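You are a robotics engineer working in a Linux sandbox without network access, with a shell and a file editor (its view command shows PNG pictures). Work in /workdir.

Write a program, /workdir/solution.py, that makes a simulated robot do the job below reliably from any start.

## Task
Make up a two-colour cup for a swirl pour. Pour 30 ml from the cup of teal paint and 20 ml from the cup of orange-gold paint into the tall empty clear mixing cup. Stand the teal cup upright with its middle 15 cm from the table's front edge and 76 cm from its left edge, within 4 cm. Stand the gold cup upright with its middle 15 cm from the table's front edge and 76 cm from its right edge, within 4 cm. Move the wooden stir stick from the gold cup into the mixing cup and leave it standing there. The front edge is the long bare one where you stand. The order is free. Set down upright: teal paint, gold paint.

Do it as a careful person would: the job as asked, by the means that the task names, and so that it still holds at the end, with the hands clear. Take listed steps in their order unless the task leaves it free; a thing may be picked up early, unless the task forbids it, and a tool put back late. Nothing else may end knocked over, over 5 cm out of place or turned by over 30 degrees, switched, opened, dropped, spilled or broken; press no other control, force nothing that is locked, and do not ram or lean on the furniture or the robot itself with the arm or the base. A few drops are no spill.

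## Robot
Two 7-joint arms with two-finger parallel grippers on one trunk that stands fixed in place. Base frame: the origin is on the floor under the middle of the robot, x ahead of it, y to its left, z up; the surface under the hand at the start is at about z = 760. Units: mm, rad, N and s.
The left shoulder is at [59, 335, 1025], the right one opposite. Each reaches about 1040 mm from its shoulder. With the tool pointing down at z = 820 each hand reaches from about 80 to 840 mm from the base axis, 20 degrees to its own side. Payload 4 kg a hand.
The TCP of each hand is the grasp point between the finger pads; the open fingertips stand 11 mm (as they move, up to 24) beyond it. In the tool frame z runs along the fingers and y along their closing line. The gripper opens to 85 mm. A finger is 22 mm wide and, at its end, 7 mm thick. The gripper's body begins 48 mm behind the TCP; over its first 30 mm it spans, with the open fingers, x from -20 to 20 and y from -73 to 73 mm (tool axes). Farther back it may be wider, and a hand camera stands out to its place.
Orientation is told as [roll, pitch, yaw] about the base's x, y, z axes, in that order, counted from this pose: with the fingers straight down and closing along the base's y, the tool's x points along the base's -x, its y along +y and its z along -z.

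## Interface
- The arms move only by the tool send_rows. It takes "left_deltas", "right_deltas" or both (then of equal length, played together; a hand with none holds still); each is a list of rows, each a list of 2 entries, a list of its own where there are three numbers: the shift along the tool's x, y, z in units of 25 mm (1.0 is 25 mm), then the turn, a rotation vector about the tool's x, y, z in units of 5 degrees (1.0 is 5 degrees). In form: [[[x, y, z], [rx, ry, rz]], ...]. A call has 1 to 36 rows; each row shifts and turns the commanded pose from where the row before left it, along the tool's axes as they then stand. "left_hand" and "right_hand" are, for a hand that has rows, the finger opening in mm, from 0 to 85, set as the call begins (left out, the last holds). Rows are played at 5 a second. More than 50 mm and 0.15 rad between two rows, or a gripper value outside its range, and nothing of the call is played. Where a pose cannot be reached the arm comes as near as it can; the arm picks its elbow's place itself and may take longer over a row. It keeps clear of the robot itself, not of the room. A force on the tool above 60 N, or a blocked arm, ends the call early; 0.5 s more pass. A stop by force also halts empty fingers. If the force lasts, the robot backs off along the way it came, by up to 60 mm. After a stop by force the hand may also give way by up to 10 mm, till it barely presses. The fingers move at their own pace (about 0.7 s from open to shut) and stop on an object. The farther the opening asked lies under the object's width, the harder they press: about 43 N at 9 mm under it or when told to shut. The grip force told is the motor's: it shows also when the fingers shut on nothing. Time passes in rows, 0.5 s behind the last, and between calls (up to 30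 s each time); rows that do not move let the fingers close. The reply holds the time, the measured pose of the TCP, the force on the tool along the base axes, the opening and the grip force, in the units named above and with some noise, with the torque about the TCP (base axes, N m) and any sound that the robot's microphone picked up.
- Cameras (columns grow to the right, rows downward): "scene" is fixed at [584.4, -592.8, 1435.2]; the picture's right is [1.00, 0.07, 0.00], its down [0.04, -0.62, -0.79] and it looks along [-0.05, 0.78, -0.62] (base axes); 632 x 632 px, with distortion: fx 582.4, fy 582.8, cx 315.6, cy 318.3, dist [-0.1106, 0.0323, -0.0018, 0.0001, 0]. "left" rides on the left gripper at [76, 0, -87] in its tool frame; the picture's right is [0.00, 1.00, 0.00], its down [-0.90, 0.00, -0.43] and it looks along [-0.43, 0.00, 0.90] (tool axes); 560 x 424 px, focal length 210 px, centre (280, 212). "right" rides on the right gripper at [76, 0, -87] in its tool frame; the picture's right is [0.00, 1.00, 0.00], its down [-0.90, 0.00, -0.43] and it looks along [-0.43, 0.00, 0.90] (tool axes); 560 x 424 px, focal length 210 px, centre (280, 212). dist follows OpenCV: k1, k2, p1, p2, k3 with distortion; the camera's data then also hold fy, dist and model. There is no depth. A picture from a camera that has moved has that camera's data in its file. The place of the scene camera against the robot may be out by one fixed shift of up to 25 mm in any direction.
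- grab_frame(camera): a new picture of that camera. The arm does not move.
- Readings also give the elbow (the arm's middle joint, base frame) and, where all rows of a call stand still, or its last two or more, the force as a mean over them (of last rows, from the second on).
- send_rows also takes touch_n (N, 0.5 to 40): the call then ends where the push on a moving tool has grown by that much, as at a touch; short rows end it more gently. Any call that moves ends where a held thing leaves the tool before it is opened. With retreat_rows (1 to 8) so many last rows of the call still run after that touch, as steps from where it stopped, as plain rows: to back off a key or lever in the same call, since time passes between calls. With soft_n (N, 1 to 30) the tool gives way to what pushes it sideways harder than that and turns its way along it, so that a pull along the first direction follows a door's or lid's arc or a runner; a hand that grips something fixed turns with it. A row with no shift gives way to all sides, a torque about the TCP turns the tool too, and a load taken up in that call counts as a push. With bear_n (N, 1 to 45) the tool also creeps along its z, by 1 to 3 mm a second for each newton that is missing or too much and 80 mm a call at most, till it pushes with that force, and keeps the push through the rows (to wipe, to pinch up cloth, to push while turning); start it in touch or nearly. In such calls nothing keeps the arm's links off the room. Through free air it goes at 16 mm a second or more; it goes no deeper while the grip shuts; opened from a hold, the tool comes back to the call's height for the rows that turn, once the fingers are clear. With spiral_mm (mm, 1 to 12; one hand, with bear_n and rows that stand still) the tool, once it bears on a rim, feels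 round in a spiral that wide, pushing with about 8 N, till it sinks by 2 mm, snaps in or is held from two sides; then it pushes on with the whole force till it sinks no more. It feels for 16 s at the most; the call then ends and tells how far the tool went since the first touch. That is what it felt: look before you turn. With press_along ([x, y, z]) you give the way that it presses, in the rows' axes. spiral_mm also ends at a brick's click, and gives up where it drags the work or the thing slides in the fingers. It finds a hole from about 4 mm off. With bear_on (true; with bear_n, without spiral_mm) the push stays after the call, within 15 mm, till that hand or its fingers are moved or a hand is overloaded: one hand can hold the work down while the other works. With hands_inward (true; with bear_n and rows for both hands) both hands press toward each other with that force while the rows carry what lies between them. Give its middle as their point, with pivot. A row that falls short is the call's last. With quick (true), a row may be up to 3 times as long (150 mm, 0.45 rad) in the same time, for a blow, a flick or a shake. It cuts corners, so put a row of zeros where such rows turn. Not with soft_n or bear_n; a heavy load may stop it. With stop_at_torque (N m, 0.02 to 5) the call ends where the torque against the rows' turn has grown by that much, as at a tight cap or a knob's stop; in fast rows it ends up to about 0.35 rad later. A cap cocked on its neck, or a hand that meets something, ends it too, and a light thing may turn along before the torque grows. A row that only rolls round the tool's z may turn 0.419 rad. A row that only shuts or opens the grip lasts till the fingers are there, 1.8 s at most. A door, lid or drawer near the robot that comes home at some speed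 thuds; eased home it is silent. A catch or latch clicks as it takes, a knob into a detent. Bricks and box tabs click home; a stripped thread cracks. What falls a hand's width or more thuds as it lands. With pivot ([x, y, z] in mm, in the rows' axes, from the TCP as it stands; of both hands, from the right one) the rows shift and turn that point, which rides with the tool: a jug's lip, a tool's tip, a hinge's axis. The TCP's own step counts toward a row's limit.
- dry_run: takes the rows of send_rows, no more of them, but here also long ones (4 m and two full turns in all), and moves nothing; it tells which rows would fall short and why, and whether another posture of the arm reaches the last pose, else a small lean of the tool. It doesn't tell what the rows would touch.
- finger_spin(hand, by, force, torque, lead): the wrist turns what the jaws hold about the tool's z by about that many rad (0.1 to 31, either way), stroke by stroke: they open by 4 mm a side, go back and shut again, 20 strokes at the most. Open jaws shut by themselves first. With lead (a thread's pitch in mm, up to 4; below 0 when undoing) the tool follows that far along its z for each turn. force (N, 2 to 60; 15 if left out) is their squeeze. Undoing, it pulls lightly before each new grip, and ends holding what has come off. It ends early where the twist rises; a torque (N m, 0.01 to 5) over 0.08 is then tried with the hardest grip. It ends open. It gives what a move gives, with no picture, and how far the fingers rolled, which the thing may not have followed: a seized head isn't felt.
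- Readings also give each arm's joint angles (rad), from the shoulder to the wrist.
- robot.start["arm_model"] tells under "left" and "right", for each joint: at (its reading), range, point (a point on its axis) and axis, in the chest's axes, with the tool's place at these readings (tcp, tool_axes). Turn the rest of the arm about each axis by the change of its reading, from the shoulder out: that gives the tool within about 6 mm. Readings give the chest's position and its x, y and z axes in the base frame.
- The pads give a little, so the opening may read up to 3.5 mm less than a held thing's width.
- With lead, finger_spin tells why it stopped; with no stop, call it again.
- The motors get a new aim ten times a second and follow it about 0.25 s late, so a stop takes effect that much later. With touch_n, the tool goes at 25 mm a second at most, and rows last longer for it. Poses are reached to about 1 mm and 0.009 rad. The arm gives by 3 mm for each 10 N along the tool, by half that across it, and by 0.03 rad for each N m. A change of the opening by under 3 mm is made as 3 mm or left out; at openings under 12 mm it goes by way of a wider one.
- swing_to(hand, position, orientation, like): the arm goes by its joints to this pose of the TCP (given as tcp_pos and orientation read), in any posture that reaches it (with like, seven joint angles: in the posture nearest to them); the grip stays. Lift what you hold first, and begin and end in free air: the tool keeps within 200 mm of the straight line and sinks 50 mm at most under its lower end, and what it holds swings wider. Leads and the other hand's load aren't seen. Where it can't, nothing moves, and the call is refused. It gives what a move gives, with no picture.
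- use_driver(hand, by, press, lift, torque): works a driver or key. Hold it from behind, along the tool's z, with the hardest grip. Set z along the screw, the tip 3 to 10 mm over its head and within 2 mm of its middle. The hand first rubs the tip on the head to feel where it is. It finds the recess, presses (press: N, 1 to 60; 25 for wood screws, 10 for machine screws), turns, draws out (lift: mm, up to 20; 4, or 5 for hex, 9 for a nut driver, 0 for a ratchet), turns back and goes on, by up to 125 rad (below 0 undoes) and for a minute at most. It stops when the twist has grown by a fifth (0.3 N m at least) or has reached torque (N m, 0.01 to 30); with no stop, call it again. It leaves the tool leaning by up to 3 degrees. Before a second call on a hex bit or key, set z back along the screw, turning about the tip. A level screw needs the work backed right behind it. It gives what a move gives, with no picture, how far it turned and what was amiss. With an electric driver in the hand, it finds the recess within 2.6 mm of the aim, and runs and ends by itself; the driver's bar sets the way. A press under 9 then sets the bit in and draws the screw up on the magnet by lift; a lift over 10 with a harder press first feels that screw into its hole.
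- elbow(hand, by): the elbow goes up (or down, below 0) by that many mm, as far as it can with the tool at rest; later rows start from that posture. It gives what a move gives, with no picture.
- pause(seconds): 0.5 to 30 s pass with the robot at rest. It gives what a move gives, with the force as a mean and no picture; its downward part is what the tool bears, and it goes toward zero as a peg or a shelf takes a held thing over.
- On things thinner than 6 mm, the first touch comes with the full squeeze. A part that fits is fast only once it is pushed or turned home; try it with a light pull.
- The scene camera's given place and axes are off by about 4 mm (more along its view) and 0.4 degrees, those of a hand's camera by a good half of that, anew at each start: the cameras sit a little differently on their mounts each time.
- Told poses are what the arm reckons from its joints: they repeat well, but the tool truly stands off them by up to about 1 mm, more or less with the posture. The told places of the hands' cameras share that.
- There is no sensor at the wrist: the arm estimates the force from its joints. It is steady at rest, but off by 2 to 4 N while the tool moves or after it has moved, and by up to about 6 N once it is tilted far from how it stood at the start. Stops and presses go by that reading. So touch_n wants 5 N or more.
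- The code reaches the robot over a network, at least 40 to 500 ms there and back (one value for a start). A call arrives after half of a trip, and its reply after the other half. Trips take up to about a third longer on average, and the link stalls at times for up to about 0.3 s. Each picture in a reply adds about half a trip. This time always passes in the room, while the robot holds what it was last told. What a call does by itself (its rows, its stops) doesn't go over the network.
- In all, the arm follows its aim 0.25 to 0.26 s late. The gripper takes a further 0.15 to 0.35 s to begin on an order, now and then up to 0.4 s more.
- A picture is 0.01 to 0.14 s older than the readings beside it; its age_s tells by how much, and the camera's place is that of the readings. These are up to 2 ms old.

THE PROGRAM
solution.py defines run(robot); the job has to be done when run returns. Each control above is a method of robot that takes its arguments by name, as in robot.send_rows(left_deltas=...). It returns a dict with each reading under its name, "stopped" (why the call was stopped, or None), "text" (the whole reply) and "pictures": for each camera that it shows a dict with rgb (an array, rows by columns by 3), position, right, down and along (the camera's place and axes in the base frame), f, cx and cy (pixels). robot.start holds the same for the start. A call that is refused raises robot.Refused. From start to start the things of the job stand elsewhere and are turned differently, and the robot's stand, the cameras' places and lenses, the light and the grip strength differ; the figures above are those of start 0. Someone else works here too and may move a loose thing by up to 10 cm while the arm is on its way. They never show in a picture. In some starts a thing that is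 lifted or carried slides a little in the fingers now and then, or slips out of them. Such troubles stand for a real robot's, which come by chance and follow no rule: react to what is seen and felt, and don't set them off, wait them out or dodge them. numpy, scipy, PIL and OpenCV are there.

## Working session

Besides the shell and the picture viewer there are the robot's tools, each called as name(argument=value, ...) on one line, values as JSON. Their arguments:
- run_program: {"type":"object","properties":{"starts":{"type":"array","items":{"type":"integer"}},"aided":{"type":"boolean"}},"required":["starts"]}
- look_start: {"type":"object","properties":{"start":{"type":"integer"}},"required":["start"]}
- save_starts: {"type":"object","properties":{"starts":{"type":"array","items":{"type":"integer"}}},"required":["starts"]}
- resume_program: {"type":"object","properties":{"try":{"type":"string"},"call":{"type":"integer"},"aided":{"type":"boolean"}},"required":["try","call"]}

Start 0 reads:
clock: 0.0
left_tcp_pos: [322.9, 560.8, 1189.3]
left_orientation: [0.0, -0.002, 0.0]
left_contact_force: [0.0, 0.0, 0.0]
left_wrist_torque: [0.0, 0.0, 0.0]
left_width: 85.1
left_gripper_force: 0.0
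left_joint angles: [-0.154, 0.094, 0.66, 1.316, -0.061, 1.749, -2.34]
left_elbow: [101.9, 343.0, 1443.1]
right_tcp_pos: [347.1, -144.7, 1189.4]
right_orientation: [0.0, 0.0, 0.0]
right_contact_force: [0.0, 0.0, 0.0]
right_wrist_torque: [0.0, 0.0, 0.0]
right_width: 85.1
right_gripper_force: 0.0
right_joint angles: [0.557, 0.077, -0.014, 1.319, 0.002, 1.745, 2.571]
right_elbow: [90.1, -317.9, 1444.0]
chest position: [-0.1, 0.1, 1025.0]
chest axes: [[1.0, -0.0002, 0.0], [0.0002, 1.0, 0.0], [0.0, 0.0, 1.0]]
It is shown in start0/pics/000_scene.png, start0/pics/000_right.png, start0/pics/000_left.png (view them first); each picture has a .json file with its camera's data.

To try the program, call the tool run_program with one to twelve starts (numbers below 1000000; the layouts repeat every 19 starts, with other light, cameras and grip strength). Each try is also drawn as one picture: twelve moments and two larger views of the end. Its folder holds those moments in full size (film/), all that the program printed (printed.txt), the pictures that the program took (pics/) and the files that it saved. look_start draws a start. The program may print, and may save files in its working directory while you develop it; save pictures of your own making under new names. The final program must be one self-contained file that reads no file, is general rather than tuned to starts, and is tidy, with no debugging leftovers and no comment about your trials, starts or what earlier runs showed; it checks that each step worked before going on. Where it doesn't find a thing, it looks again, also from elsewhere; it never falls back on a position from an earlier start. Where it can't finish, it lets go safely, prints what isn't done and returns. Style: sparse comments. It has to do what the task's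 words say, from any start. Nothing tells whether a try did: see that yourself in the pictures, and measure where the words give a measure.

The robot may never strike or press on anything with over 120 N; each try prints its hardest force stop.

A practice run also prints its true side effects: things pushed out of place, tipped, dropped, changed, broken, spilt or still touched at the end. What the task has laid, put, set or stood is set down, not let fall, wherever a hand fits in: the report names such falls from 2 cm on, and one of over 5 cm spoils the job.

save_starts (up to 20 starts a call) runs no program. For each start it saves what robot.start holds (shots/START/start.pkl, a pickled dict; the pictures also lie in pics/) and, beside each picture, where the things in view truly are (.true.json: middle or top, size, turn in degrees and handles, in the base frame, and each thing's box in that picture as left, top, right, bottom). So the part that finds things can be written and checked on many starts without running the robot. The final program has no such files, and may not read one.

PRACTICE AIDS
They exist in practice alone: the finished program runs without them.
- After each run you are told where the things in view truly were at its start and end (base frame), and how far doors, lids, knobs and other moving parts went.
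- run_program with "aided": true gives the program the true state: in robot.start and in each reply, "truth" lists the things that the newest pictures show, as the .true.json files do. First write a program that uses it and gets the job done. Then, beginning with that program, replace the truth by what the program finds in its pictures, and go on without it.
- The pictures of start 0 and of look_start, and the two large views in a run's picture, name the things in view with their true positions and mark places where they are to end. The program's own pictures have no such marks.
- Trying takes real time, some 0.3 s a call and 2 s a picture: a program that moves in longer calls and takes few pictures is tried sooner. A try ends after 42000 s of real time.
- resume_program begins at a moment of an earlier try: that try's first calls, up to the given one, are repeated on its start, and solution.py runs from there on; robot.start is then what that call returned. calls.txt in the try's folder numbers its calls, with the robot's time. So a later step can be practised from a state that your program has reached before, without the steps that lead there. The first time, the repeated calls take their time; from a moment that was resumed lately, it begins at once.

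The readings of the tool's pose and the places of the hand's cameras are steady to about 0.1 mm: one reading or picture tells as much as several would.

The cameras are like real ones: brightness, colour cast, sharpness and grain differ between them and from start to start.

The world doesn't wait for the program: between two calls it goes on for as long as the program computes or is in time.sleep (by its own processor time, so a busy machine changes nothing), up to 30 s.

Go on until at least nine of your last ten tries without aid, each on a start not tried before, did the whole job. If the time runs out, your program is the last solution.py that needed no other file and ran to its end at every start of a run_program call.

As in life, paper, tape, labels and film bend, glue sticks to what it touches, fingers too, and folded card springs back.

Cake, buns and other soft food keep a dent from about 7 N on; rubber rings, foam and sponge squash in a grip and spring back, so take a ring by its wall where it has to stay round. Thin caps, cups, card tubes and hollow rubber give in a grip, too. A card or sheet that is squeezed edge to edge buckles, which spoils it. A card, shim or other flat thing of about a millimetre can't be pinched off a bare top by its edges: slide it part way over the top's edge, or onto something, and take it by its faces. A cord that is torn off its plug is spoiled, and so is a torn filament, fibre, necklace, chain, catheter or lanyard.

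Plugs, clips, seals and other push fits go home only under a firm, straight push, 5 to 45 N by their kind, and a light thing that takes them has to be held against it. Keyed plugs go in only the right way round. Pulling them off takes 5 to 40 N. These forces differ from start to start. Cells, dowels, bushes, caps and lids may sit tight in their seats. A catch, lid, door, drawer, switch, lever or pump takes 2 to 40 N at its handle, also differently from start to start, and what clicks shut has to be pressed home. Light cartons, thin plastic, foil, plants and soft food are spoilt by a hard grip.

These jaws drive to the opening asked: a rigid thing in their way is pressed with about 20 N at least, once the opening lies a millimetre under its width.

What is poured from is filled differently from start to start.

```bash
cd /workdir; ls -laR . | head -50; cat start0/pics/*.json; nproc; free -g; python3 -V; pip list 2>/dev/null
```

```text
.:
total 16
drwxr-xr-x  4 agent agent 4096 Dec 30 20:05 .
drwxr-xr-x 22 root  root  4096 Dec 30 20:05 ..
drwxr-xr-x  2 agent agent 4096 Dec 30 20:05 pics
drwxr-xr-x  3 agent agent 4096 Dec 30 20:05 start0

./pics:
total 8
drwxr-xr-x 2 agent agent 4096 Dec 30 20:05 .
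drwxr-xr-x 4 agent agent 4096 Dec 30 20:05 ..

./start0:
total 12
drwxr-xr-x 3 agent agent 4096 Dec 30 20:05 .
drwxr-xr-x 4 agent agent 4096 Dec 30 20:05 ..
drwxr-xr-x 2 agent agent 4096 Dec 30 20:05 pics

./start0/pics:
total 1192
drwxr-xr-x 2 agent agent   4096 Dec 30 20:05 .
drwxr-xr-x 3 agent agent   4096 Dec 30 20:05 ..
-rw-r--r-- 1 agent agent    194 Jan  1  1970 000_left.json
-rw-r--r-- 1 agent agent 341747 Jan  1  1970 000_left.png
-rw-r--r-- 1 agent agent    190 Jan  1  1970 000_right.json
-rw-r--r-- 1 agent agent 327739 Jan  1  1970 000_right.png
-rw-r--r-- 1 agent agent    273 Jan  1  1970 000_scene.json
-rw-r--r-- 1 agent agent 523698 Jan  1  1970 000_scene.png
{"position": [246.9, 560.4, 1275.2], "right": [-0.0002, 1.0, 0.0005], "down": [0.9023, -0.0001, 0.4312], "along": [0.4312, 0.0004, -0.9023], "f": 209.6, "cx": 280.0, "cy": 212.0, "age_s": 0.036}{"position": [271.8, -145.5, 1276.9], "right": [0.0006, 1.0, 0.0005], "down": [0.9028, -0.0007, 0.43], "along": [0.43, 0.0002, -0.9028], "f": 209.6, "cx": 280.0, "cy": 212.0, "age_s": 0.045}{"position": [584.4, -592.8, 1435.2], "right": [0.9978, 0.0663, 0.0], "down": [0.041, -0.6178, -0.7853], "along": [-0.052, 0.7835, -0.6192], "f": 582.4, "cx": 315.6, "cy": 318.3, "fy": 582.8, "dist": [-0.1106, 0.0323, -0.0018, 0.0001, 0], "model": "radial", "age_s": 0.054}2
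               total        used        free      shared  buff/cache   available
Mem:               3           0           3           0           0           3
Swap:              0           0           0
Python 3.13.15
```

View /workdir/start0/pics/000_scene.png

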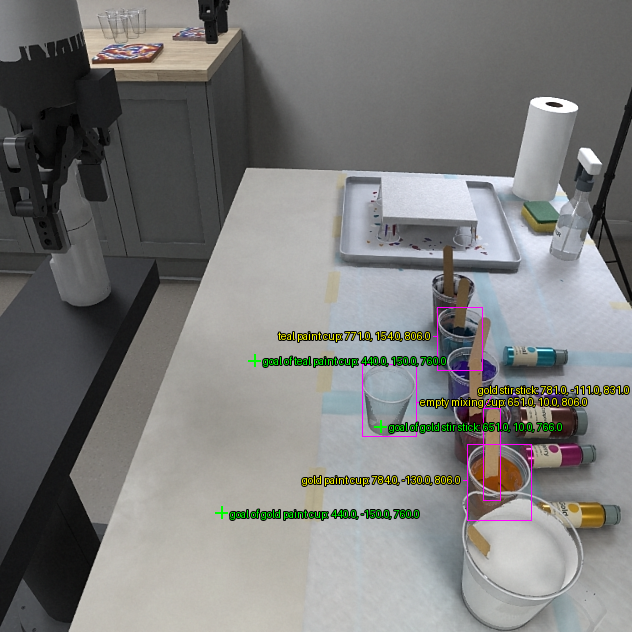

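View /workdir/start0/pics/000_right.png

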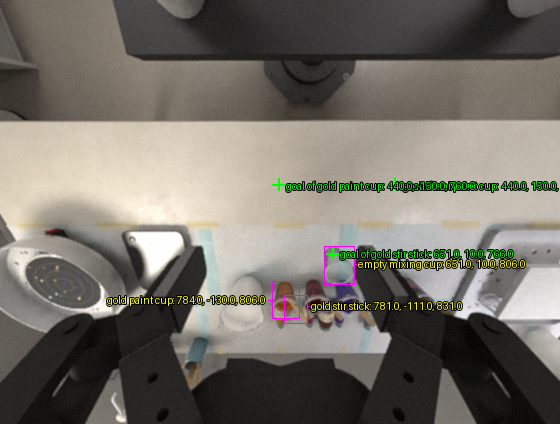

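View /workdir/start0/pics/000_left.png

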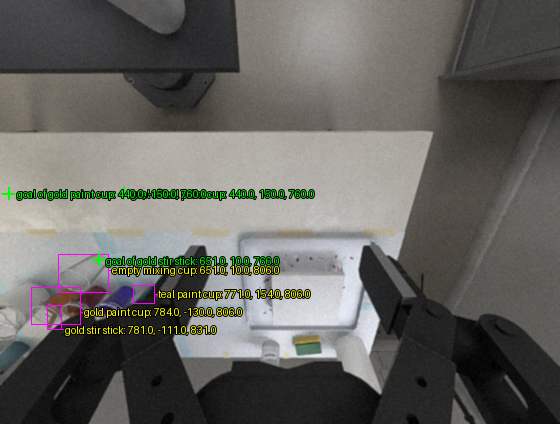

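save_starts(starts=[0,1,2,3,4,5,6,7,8,9,10,11,12,13,14,15,16,17,18])

```text
shots/0: start.pkl, pics/000_scene.true.json, pics/000_right.true.json, pics/000_left.true.json
shots/1: start.pkl, pics/000_scene.true.json, pics/000_right.true.json, pics/000_left.true.json
shots/2: start.pkl, pics/000_scene.true.json, pics/000_right.true.json, pics/000_left.true.json
shots/3: start.pkl, pics/000_scene.true.json, pics/000_right.true.json, pics/000_left.true.json
shots/4: start.pkl, pics/000_scene.true.json, pics/000_right.true.json, pics/000_left.true.json
shots/5: start.pkl, pics/000_scene.true.json, pics/000_right.true.json, pics/000_left.true.json
shots/6: start.pkl, pics/000_scene.true.json, pics/000_right.true.json, pics/000_left.true.json
shots/7: start.pkl, pics/000_scene.true.json, pics/000_right.true.json, pics/000_left.true.json
shots/8: start.pkl, pics/000_scene.true.json, pics/000_right.true.json, pics/000_left.true.json
shots/9: start.pkl, pics/000_scene.true.json, pics/000_right.true.json, pics/000_left.true.json
shots/10: start.pkl, pics/000_scene.true.json, pics/000_right.true.json, pics/000_left.true.json
shots/11: start.pkl, pics/000_scene.true.json, pics/000_right.true.json, pics/000_left.true.json
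shots/12: start.pkl, pics/000_scene.true.json, pics/000_right.true.json, pics/000_left.true.json
shots/13: start.pkl, pics/000_scene.true.json, pics/000_right.true.json, pics/000_left.true.json
shots/14: start.pkl, pics/000_scene.true.json, pics/000_right.true.json, pics/000_left.true.json
shots/15: start.pkl, pics/000_scene.true.json, pics/000_right.true.json, pics/000_left.true.json
shots/16: start.pkl, pics/000_scene.true.json, pics/000_right.true.json, pics/000_left.true.json
shots/17: start.pkl, pics/000_scene.true.json, pics/000_right.true.json, pics/000_left.true.json
shots/18: start.pkl, pics/000_scene.true.json, pics/000_right.true.json, pics/000_left.true.json
```

```bash
cd /workdir; ls shots/0 shots/0/pics; cat shots/0/pics/000_scene.true.json; echo; python3 -c "
import pickle,numpy as np
s=pickle.load(open('shots/0/start.pkl','rb'))
for k,v in s.items():
    if k=='pictures':
        for c,p in v.items(): print(c,{a:(b if a!='rgb' else b.shape) for a,b in p.items()})
    else: print(k,':',v)
import cv2,scipy; print(cv2.__version__,scipy.__version__,np.__version__)
"; python3 -c "import matplotlib" ; python3 -c "import numba"; which gcc g++
```

```text
shots/0:
pics
start.pkl

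shots/0/pics:
000_left.json
000_left.png
000_left.true.json
000_right.json
000_right.png
000_right.true.json
000_scene.json
000_scene.png
000_scene.true.json
{"time_s": 0.0, "things": [{"name": "teal paint cup", "centre": [771.0, 154.0, 806.0], "size": [73.0, 73.0, 88.0], "yaw": -90.0, "tilt": 0, "foot_top_z": [762.0, 850.0], "box": [437, 307, 482, 370]}, {"name": "empty mixing cup", "centre": [651.0, 10.0, 806.0], "size": [73.0, 71.0, 88.0], "yaw": -134.0, "tilt": 0, "foot_top_z": [762.0, 850.0], "box": [362, 364, 416, 436]}, {"name": "bare table front", "top": [417.0, 0.0, 760.0], "size": [1700.0, 220.0], "yaw": -90.0}, {"name": "gold paint cup", "centre": [784.0, -130.0, 806.0], "size": [73.0, 73.0, 88.0], "yaw": -90.0, "tilt": 0, "foot_top_z": [762.0, 850.0], "box": [467, 444, 531, 520]}, {"name": "gold stir stick", "centre": [781.0, -111.0, 831.0], "size": [18.0, 2.0, 150.0], "yaw": -173.0, "tilt": 30, "foot_top_z": [766.0, 896.0], "box": [483, 408, 500, 500]}, {"name": "cup pour", "top": [651.0, 10.0, 766.0], "size": [33.0, 33.0], "yaw": -134.0}]}
stopped : None
text : clock: 0.0
left_tcp_pos: [322.9, 560.8, 1189.3]
left_orientation: [0.0, -0.002, 0.0]
left_contact_force: [0.0, 0.0, 0.0]
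left_wrist_torque: [0.0, 0.0, 0.0]
left_width: 85.1
left_gripper_force: 0.0
left_joint angles: [-0.154, 0.094, 0.66, 1.316, -0.061, 1.749, -2.34]
left_elbow: [101.9, 343.0, 1443.1]
right_tcp_pos: [347.1, -144.7, 1189.4]
right_orientation: [0.0, 0.0, 0.0]
right_contact_force: [0.0, 0.0, 0.0]
right_wrist_torque: [0.0, 0.0, 0.0]
right_width: 85.1
right_gripper_force: 0.0
right_joint angles: [0.557, 0.077, -0.014, 1.319, 0.002, 1.745, 2.571]
right_elbow: [90.1, -317.9, 1444.0]
chest position: [-0.1, 0.1, 1025.0]
chest axes: [[1.0, -0.0002, 0.0], [0.0002, 1.0, 0.0], [0.0, 0.0, 1.0]]
clock : 0.0
left_tcp_pos : [322.9, 560.8, 1189.3]
left_orientation : [0.0, -0.002, 0.0]
left_contact_force : [0.0, 0.0, 0.0]
left_wrist_torque : [0.0, 0.0, 0.0]
left_width : 85.1
left_gripper_force : 0.0
left_joint angles : [-0.154, 0.094, 0.66, 1.316, -0.061, 1.749, -2.34]
left_elbow : [101.9, 343.0, 1443.1]
right_tcp_pos : [347.1, -144.7, 1189.4]
right_orientation : [0.0, 0.0, 0.0]
right_contact_force : [0.0, 0.0, 0.0]
right_wrist_torque : [0.0, 0.0, 0.0]
right_width : 85.1
right_gripper_force : 0.0
right_joint angles : [0.557, 0.077, -0.014, 1.319, 0.002, 1.745, 2.571]
right_elbow : [90.1, -317.9, 1444.0]
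chest position : [-0.1, 0.1, 1025.0]
chest axes : [[1.0, -0.0002, 0.0], [0.0002, 1.0, 0.0], [0.0, 0.0, 1.0]]
scene {'position': array([ 584.4, -592.8, 1435.2]), 'right': array([0.9978, 0.0663, 0.    ]), 'down': array([ 0.041 , -0.6178, -0.7853]), 'along': array([-0.052 ,  0.7835, -0.6192]), 'f': 582.4, 'cx': 315.6, 'cy': 318.3, 'fy': 582.8, 'dist': array([-1.106e-01,  3.230e-02, -1.800e-03,  1.000e-04,  0.000e+00]), 'model': 'radial', 'age_s': 0.054, 'rgb': (632, 632, 3)}
right {'position': array([ 271.8, -145.5, 1276.9]), 'right': array([6.e-04, 1.e+00, 5.e-04]), 'down': array([ 9.028e-01, -7.000e-04,  4.300e-01]), 'along': array([ 4.300e-01,  2.000e-04, -9.028e-01]), 'f': 209.6, 'cx': 280.0, 'cy': 212.0, 'age_s': 0.045, 'rgb': (424, 560, 3)}
left {'position': array([ 246.9,  560.4, 1275.2]), 'right': array([-2.e-04,  1.e+00,  5.e-04]), 'down': array([ 9.023e-01, -1.000e-04,  4.312e-01]), 'along': array([ 4.312e-01,  4.000e-04, -9.023e-01]), 'f': 209.6, 'cx': 280.0, 'cy': 212.0, 'age_s': 0.036, 'rgb': (424, 560, 3)}
arm_model : {'left': {'at': [-0.15411, 0.09512, 0.65991, 1.31668, -0.06039, 1.74847, -2.34084], 'range': [[-3.05433, 3.05433], [-2.19911, 2.19911], [-3.05433, 3.05433], [0.03491, 2.53073], [-3.05433, 3.05433], [-2.04204, 2.04204], [-3.05433, 3.05433]], 'point': [[60.0, 330.0, -128.4], [59.2, 335.3, 0.0], [77.9, 344.7, 209.4], [102.3, 343.4, 418.5], [249.6, 486.3, 455.2], [322.3, 561.0, 474.0], [322.7, 560.9, 306.5]], 'axis': [[0.0, 0.0, -1.0], [-0.1535, 0.9882, 0.0], [0.0938, 0.0146, 0.9955], [-0.7243, 0.6871, 0.0582], [0.6848, 0.7068, 0.1777], [-0.7181, 0.696, -0.0012], [0.0015, -0.0001, -1.0]], 'slides': [False, False, False, False, False, False, False], 'tcp': [322.9, 560.9, 164.5], 'tool_axes': [[-1.0, -0.0003, -0.0015], [-0.0003, 1.0, -0.0001], [0.0015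, -0.0001, -1.0]]}, 'right': {'at': [0.55693, 0.07697, -0.01309, 1.31947, 0.00105, 1.74533, 2.57122], 'range': [[-3.05433, 3.05433], [-2.19911, 2.19911], [-3.05433, 3.05433], [0.03491, 2.53073], [-3.05433, 3.05433], [-2.04204, 2.04204], [-3.05433, 3.05433]], 'point': [[60.0, -330.0, -128.4], [62.8, -334.6, 0.0], [79.9, -331.4, 209.8], [90.2, -317.5, 419.5], [259.6, -201.4, 455.7], [347.4, -145.0, 474.1], [347.3, -144.8, 306.6]], 'axis': [[0.0, 0.0, 1.0], [-0.5286, 0.8489, 0.0], [-0.0653, -0.0406, -0.997], [-0.5396, 0.8419, 0.001], [-0.8292, -0.5313, -0.1735], [-0.5395, 0.842, -0.0001], [0.0, 0.0001, 1.0]], 'slides': [False, False, False, False, False, False, False], 'tcp': [347.3, -144.9, 164.6], 'tool_axes': [[-1.0, 0.0005, 0.0], [0.0005, 1.0, -0.0001], [0.0, -0.0001, -1.0]]}}
4.12.0 1.16.1 2.3.5Traceback (most recent call last):
  File "<string>", line 1, in <module>
    import matplotlib
ModuleNotFoundError: No module named 'matplotlib'
Traceback (most recent call last):
  File "<string>", line 1, in <module>
    import numba
ModuleNotFoundError: No module named 'numba'
which: no gcc in (/usr/local/sbin:/usr/local/bin:/usr/sbin:/usr/bin:/sbin:/bin)
which: no g++ in (/usr/local/sbin:/usr/local/bin:/usr/sbin:/usr/bin:/sbin:/bin)
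```

```bash
cd /workdir; mkdir -p dev; python3 -c "
import pickle,numpy as np,cv2,json
ims=[]
for i in range(19):
    s=pickle.load(open(f'shots/{i}/start.pkl','rb'))
    im=s['pictures']['scene']['rgb'][:,:,::-1].copy()
    cv2.putText(im,str(i),(10,620),0,1,(0,255,255),2)
    ims.append(im)
    print(i,np.round(s['pictures']['scene']['position']),np.round(s['pictures']['scene']['along'],2),s['pictures']['scene']['f'],im.shape,s['left_tcp_pos'],s['right_tcp_pos'])
ims.append(np.zeros_like(ims[0]))
for k in range(0,20,6):
    g=ims[k:k+6]
    while len(g)<6: g.append(np.zeros_like(ims[0]))
    cv2.imwrite(f'dev/m{k}.png',np.vstack([np.hstack(g[:3]),np.hstack(g[3:])]))
"
```

```text
0 [ 584. -593. 1435.] [-0.05  0.78 -0.62] 582.4 (632, 632, 3) [322.9, 560.8, 1189.3] [347.1, -144.7, 1189.4]
1 [1000.  790. 1694.] [-0.36 -0.69 -0.63] 749.1 (632, 632, 3) [348.3, 141.1, 1189.3] [412.8, -203.4, 1158.3]
2 [1152. -109. 1616.] [-0.65  0.17 -0.74] 457.6 (632, 632, 3) [446.4, 607.5, 1061.1] [438.9, -320.1, 1122.5]
3 [ 686. -452. 1566.] [-0.18  0.58 -0.79] 644.2 (632, 632, 3) [431.6, 160.0, 1135.8] [408.8, -210.3, 1118.3]
4 [ 937.  465. 1432.] [-0.53 -0.58 -0.62] 620.5 (632, 632, 3) [339.2, 161.5, 1172.2] [398.0, -230.7, 1134.5]
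5 [ 850. -278. 1703.] [-0.41  0.32 -0.85] 504.9 (632, 632, 3) [443.8, 610.9, 1061.2] [334.0, -173.1, 1184.6]
6 [ 783. -839. 1705.] [-0.16  0.75 -0.64] 749.1 (632, 632, 3) [347.0, 145.3, 1184.4] [431.4, -159.6, 1130.1]
7 [ 797. -447. 1599.] [-0.35  0.57 -0.74] 471.0 (632, 632, 3) [340.4, 539.4, 1174.6] [416.4, -195.6, 1117.8]
8 [ 817. -597. 1349.] [-0.33  0.78 -0.53] 653.2 (632, 632, 3) [424.0, 177.2, 1093.7] [420.7, -186.4, 1091.9]
9 [1201.  563. 1493.] [-0.73 -0.4  -0.56] 473.6 (632, 632, 3) [322.9, 559.1, 1093.4] [400.4, -225.8, 1114.9]
10 [ 986.  821. 1483.] [-0.55 -0.67 -0.49] 529.8 (632, 632, 3) [443.5, 610.7, 1060.9] [413.4, -201.5, 1083.7]
11 [ 539. -610. 1405.] [ 0.03  0.82 -0.58] 596.3 (632, 632, 3) [415.0, 198.1, 1133.1] [349.9, -139.1, 1159.2]
12 [1160.  275. 1413.] [-0.73 -0.37 -0.58] 618.0 (632, 632, 3) [424.7, 175.2, 1146.4] [342.4, -156.2, 1163.6]
13 [ 759.  716. 1697.] [-0.36 -0.59 -0.72] 490.7 (632, 632, 3) [305.1, 577.5, 1115.9] [417.5, -192.6, 1163.7]
14 [ 938.  528. 1417.] [-0.43 -0.65 -0.62] 585.1 (632, 632, 3) [418.1, 190.4, 1104.9] [424.1, -177.8, 1084.4]
15 [ 753.  464. 1495.] [-0.33 -0.66 -0.68] 600.3 (632, 632, 3) [352.4, 132.6, 1188.1] [386.0, -249.7, 1175.9]
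16 [ 636. -560. 1535.] [-0.16  0.75 -0.64] 558.2 (632, 632, 3) [321.8, 560.9, 1161.5] [395.3, -234.5, 1140.6]
17 [ 908. -526. 1472.] [-0.39  0.64 -0.66] 569.2 (632, 632, 3) [420.2, 185.9, 1101.7] [414.8, -198.8, 1147.0]
18 [ 922.  690. 1623.] [-0.52 -0.53 -0.67] 477.7 (632, 632, 3) [325.6, 557.9, 1176.4] [431.3, -160.5, 1133.2]
```

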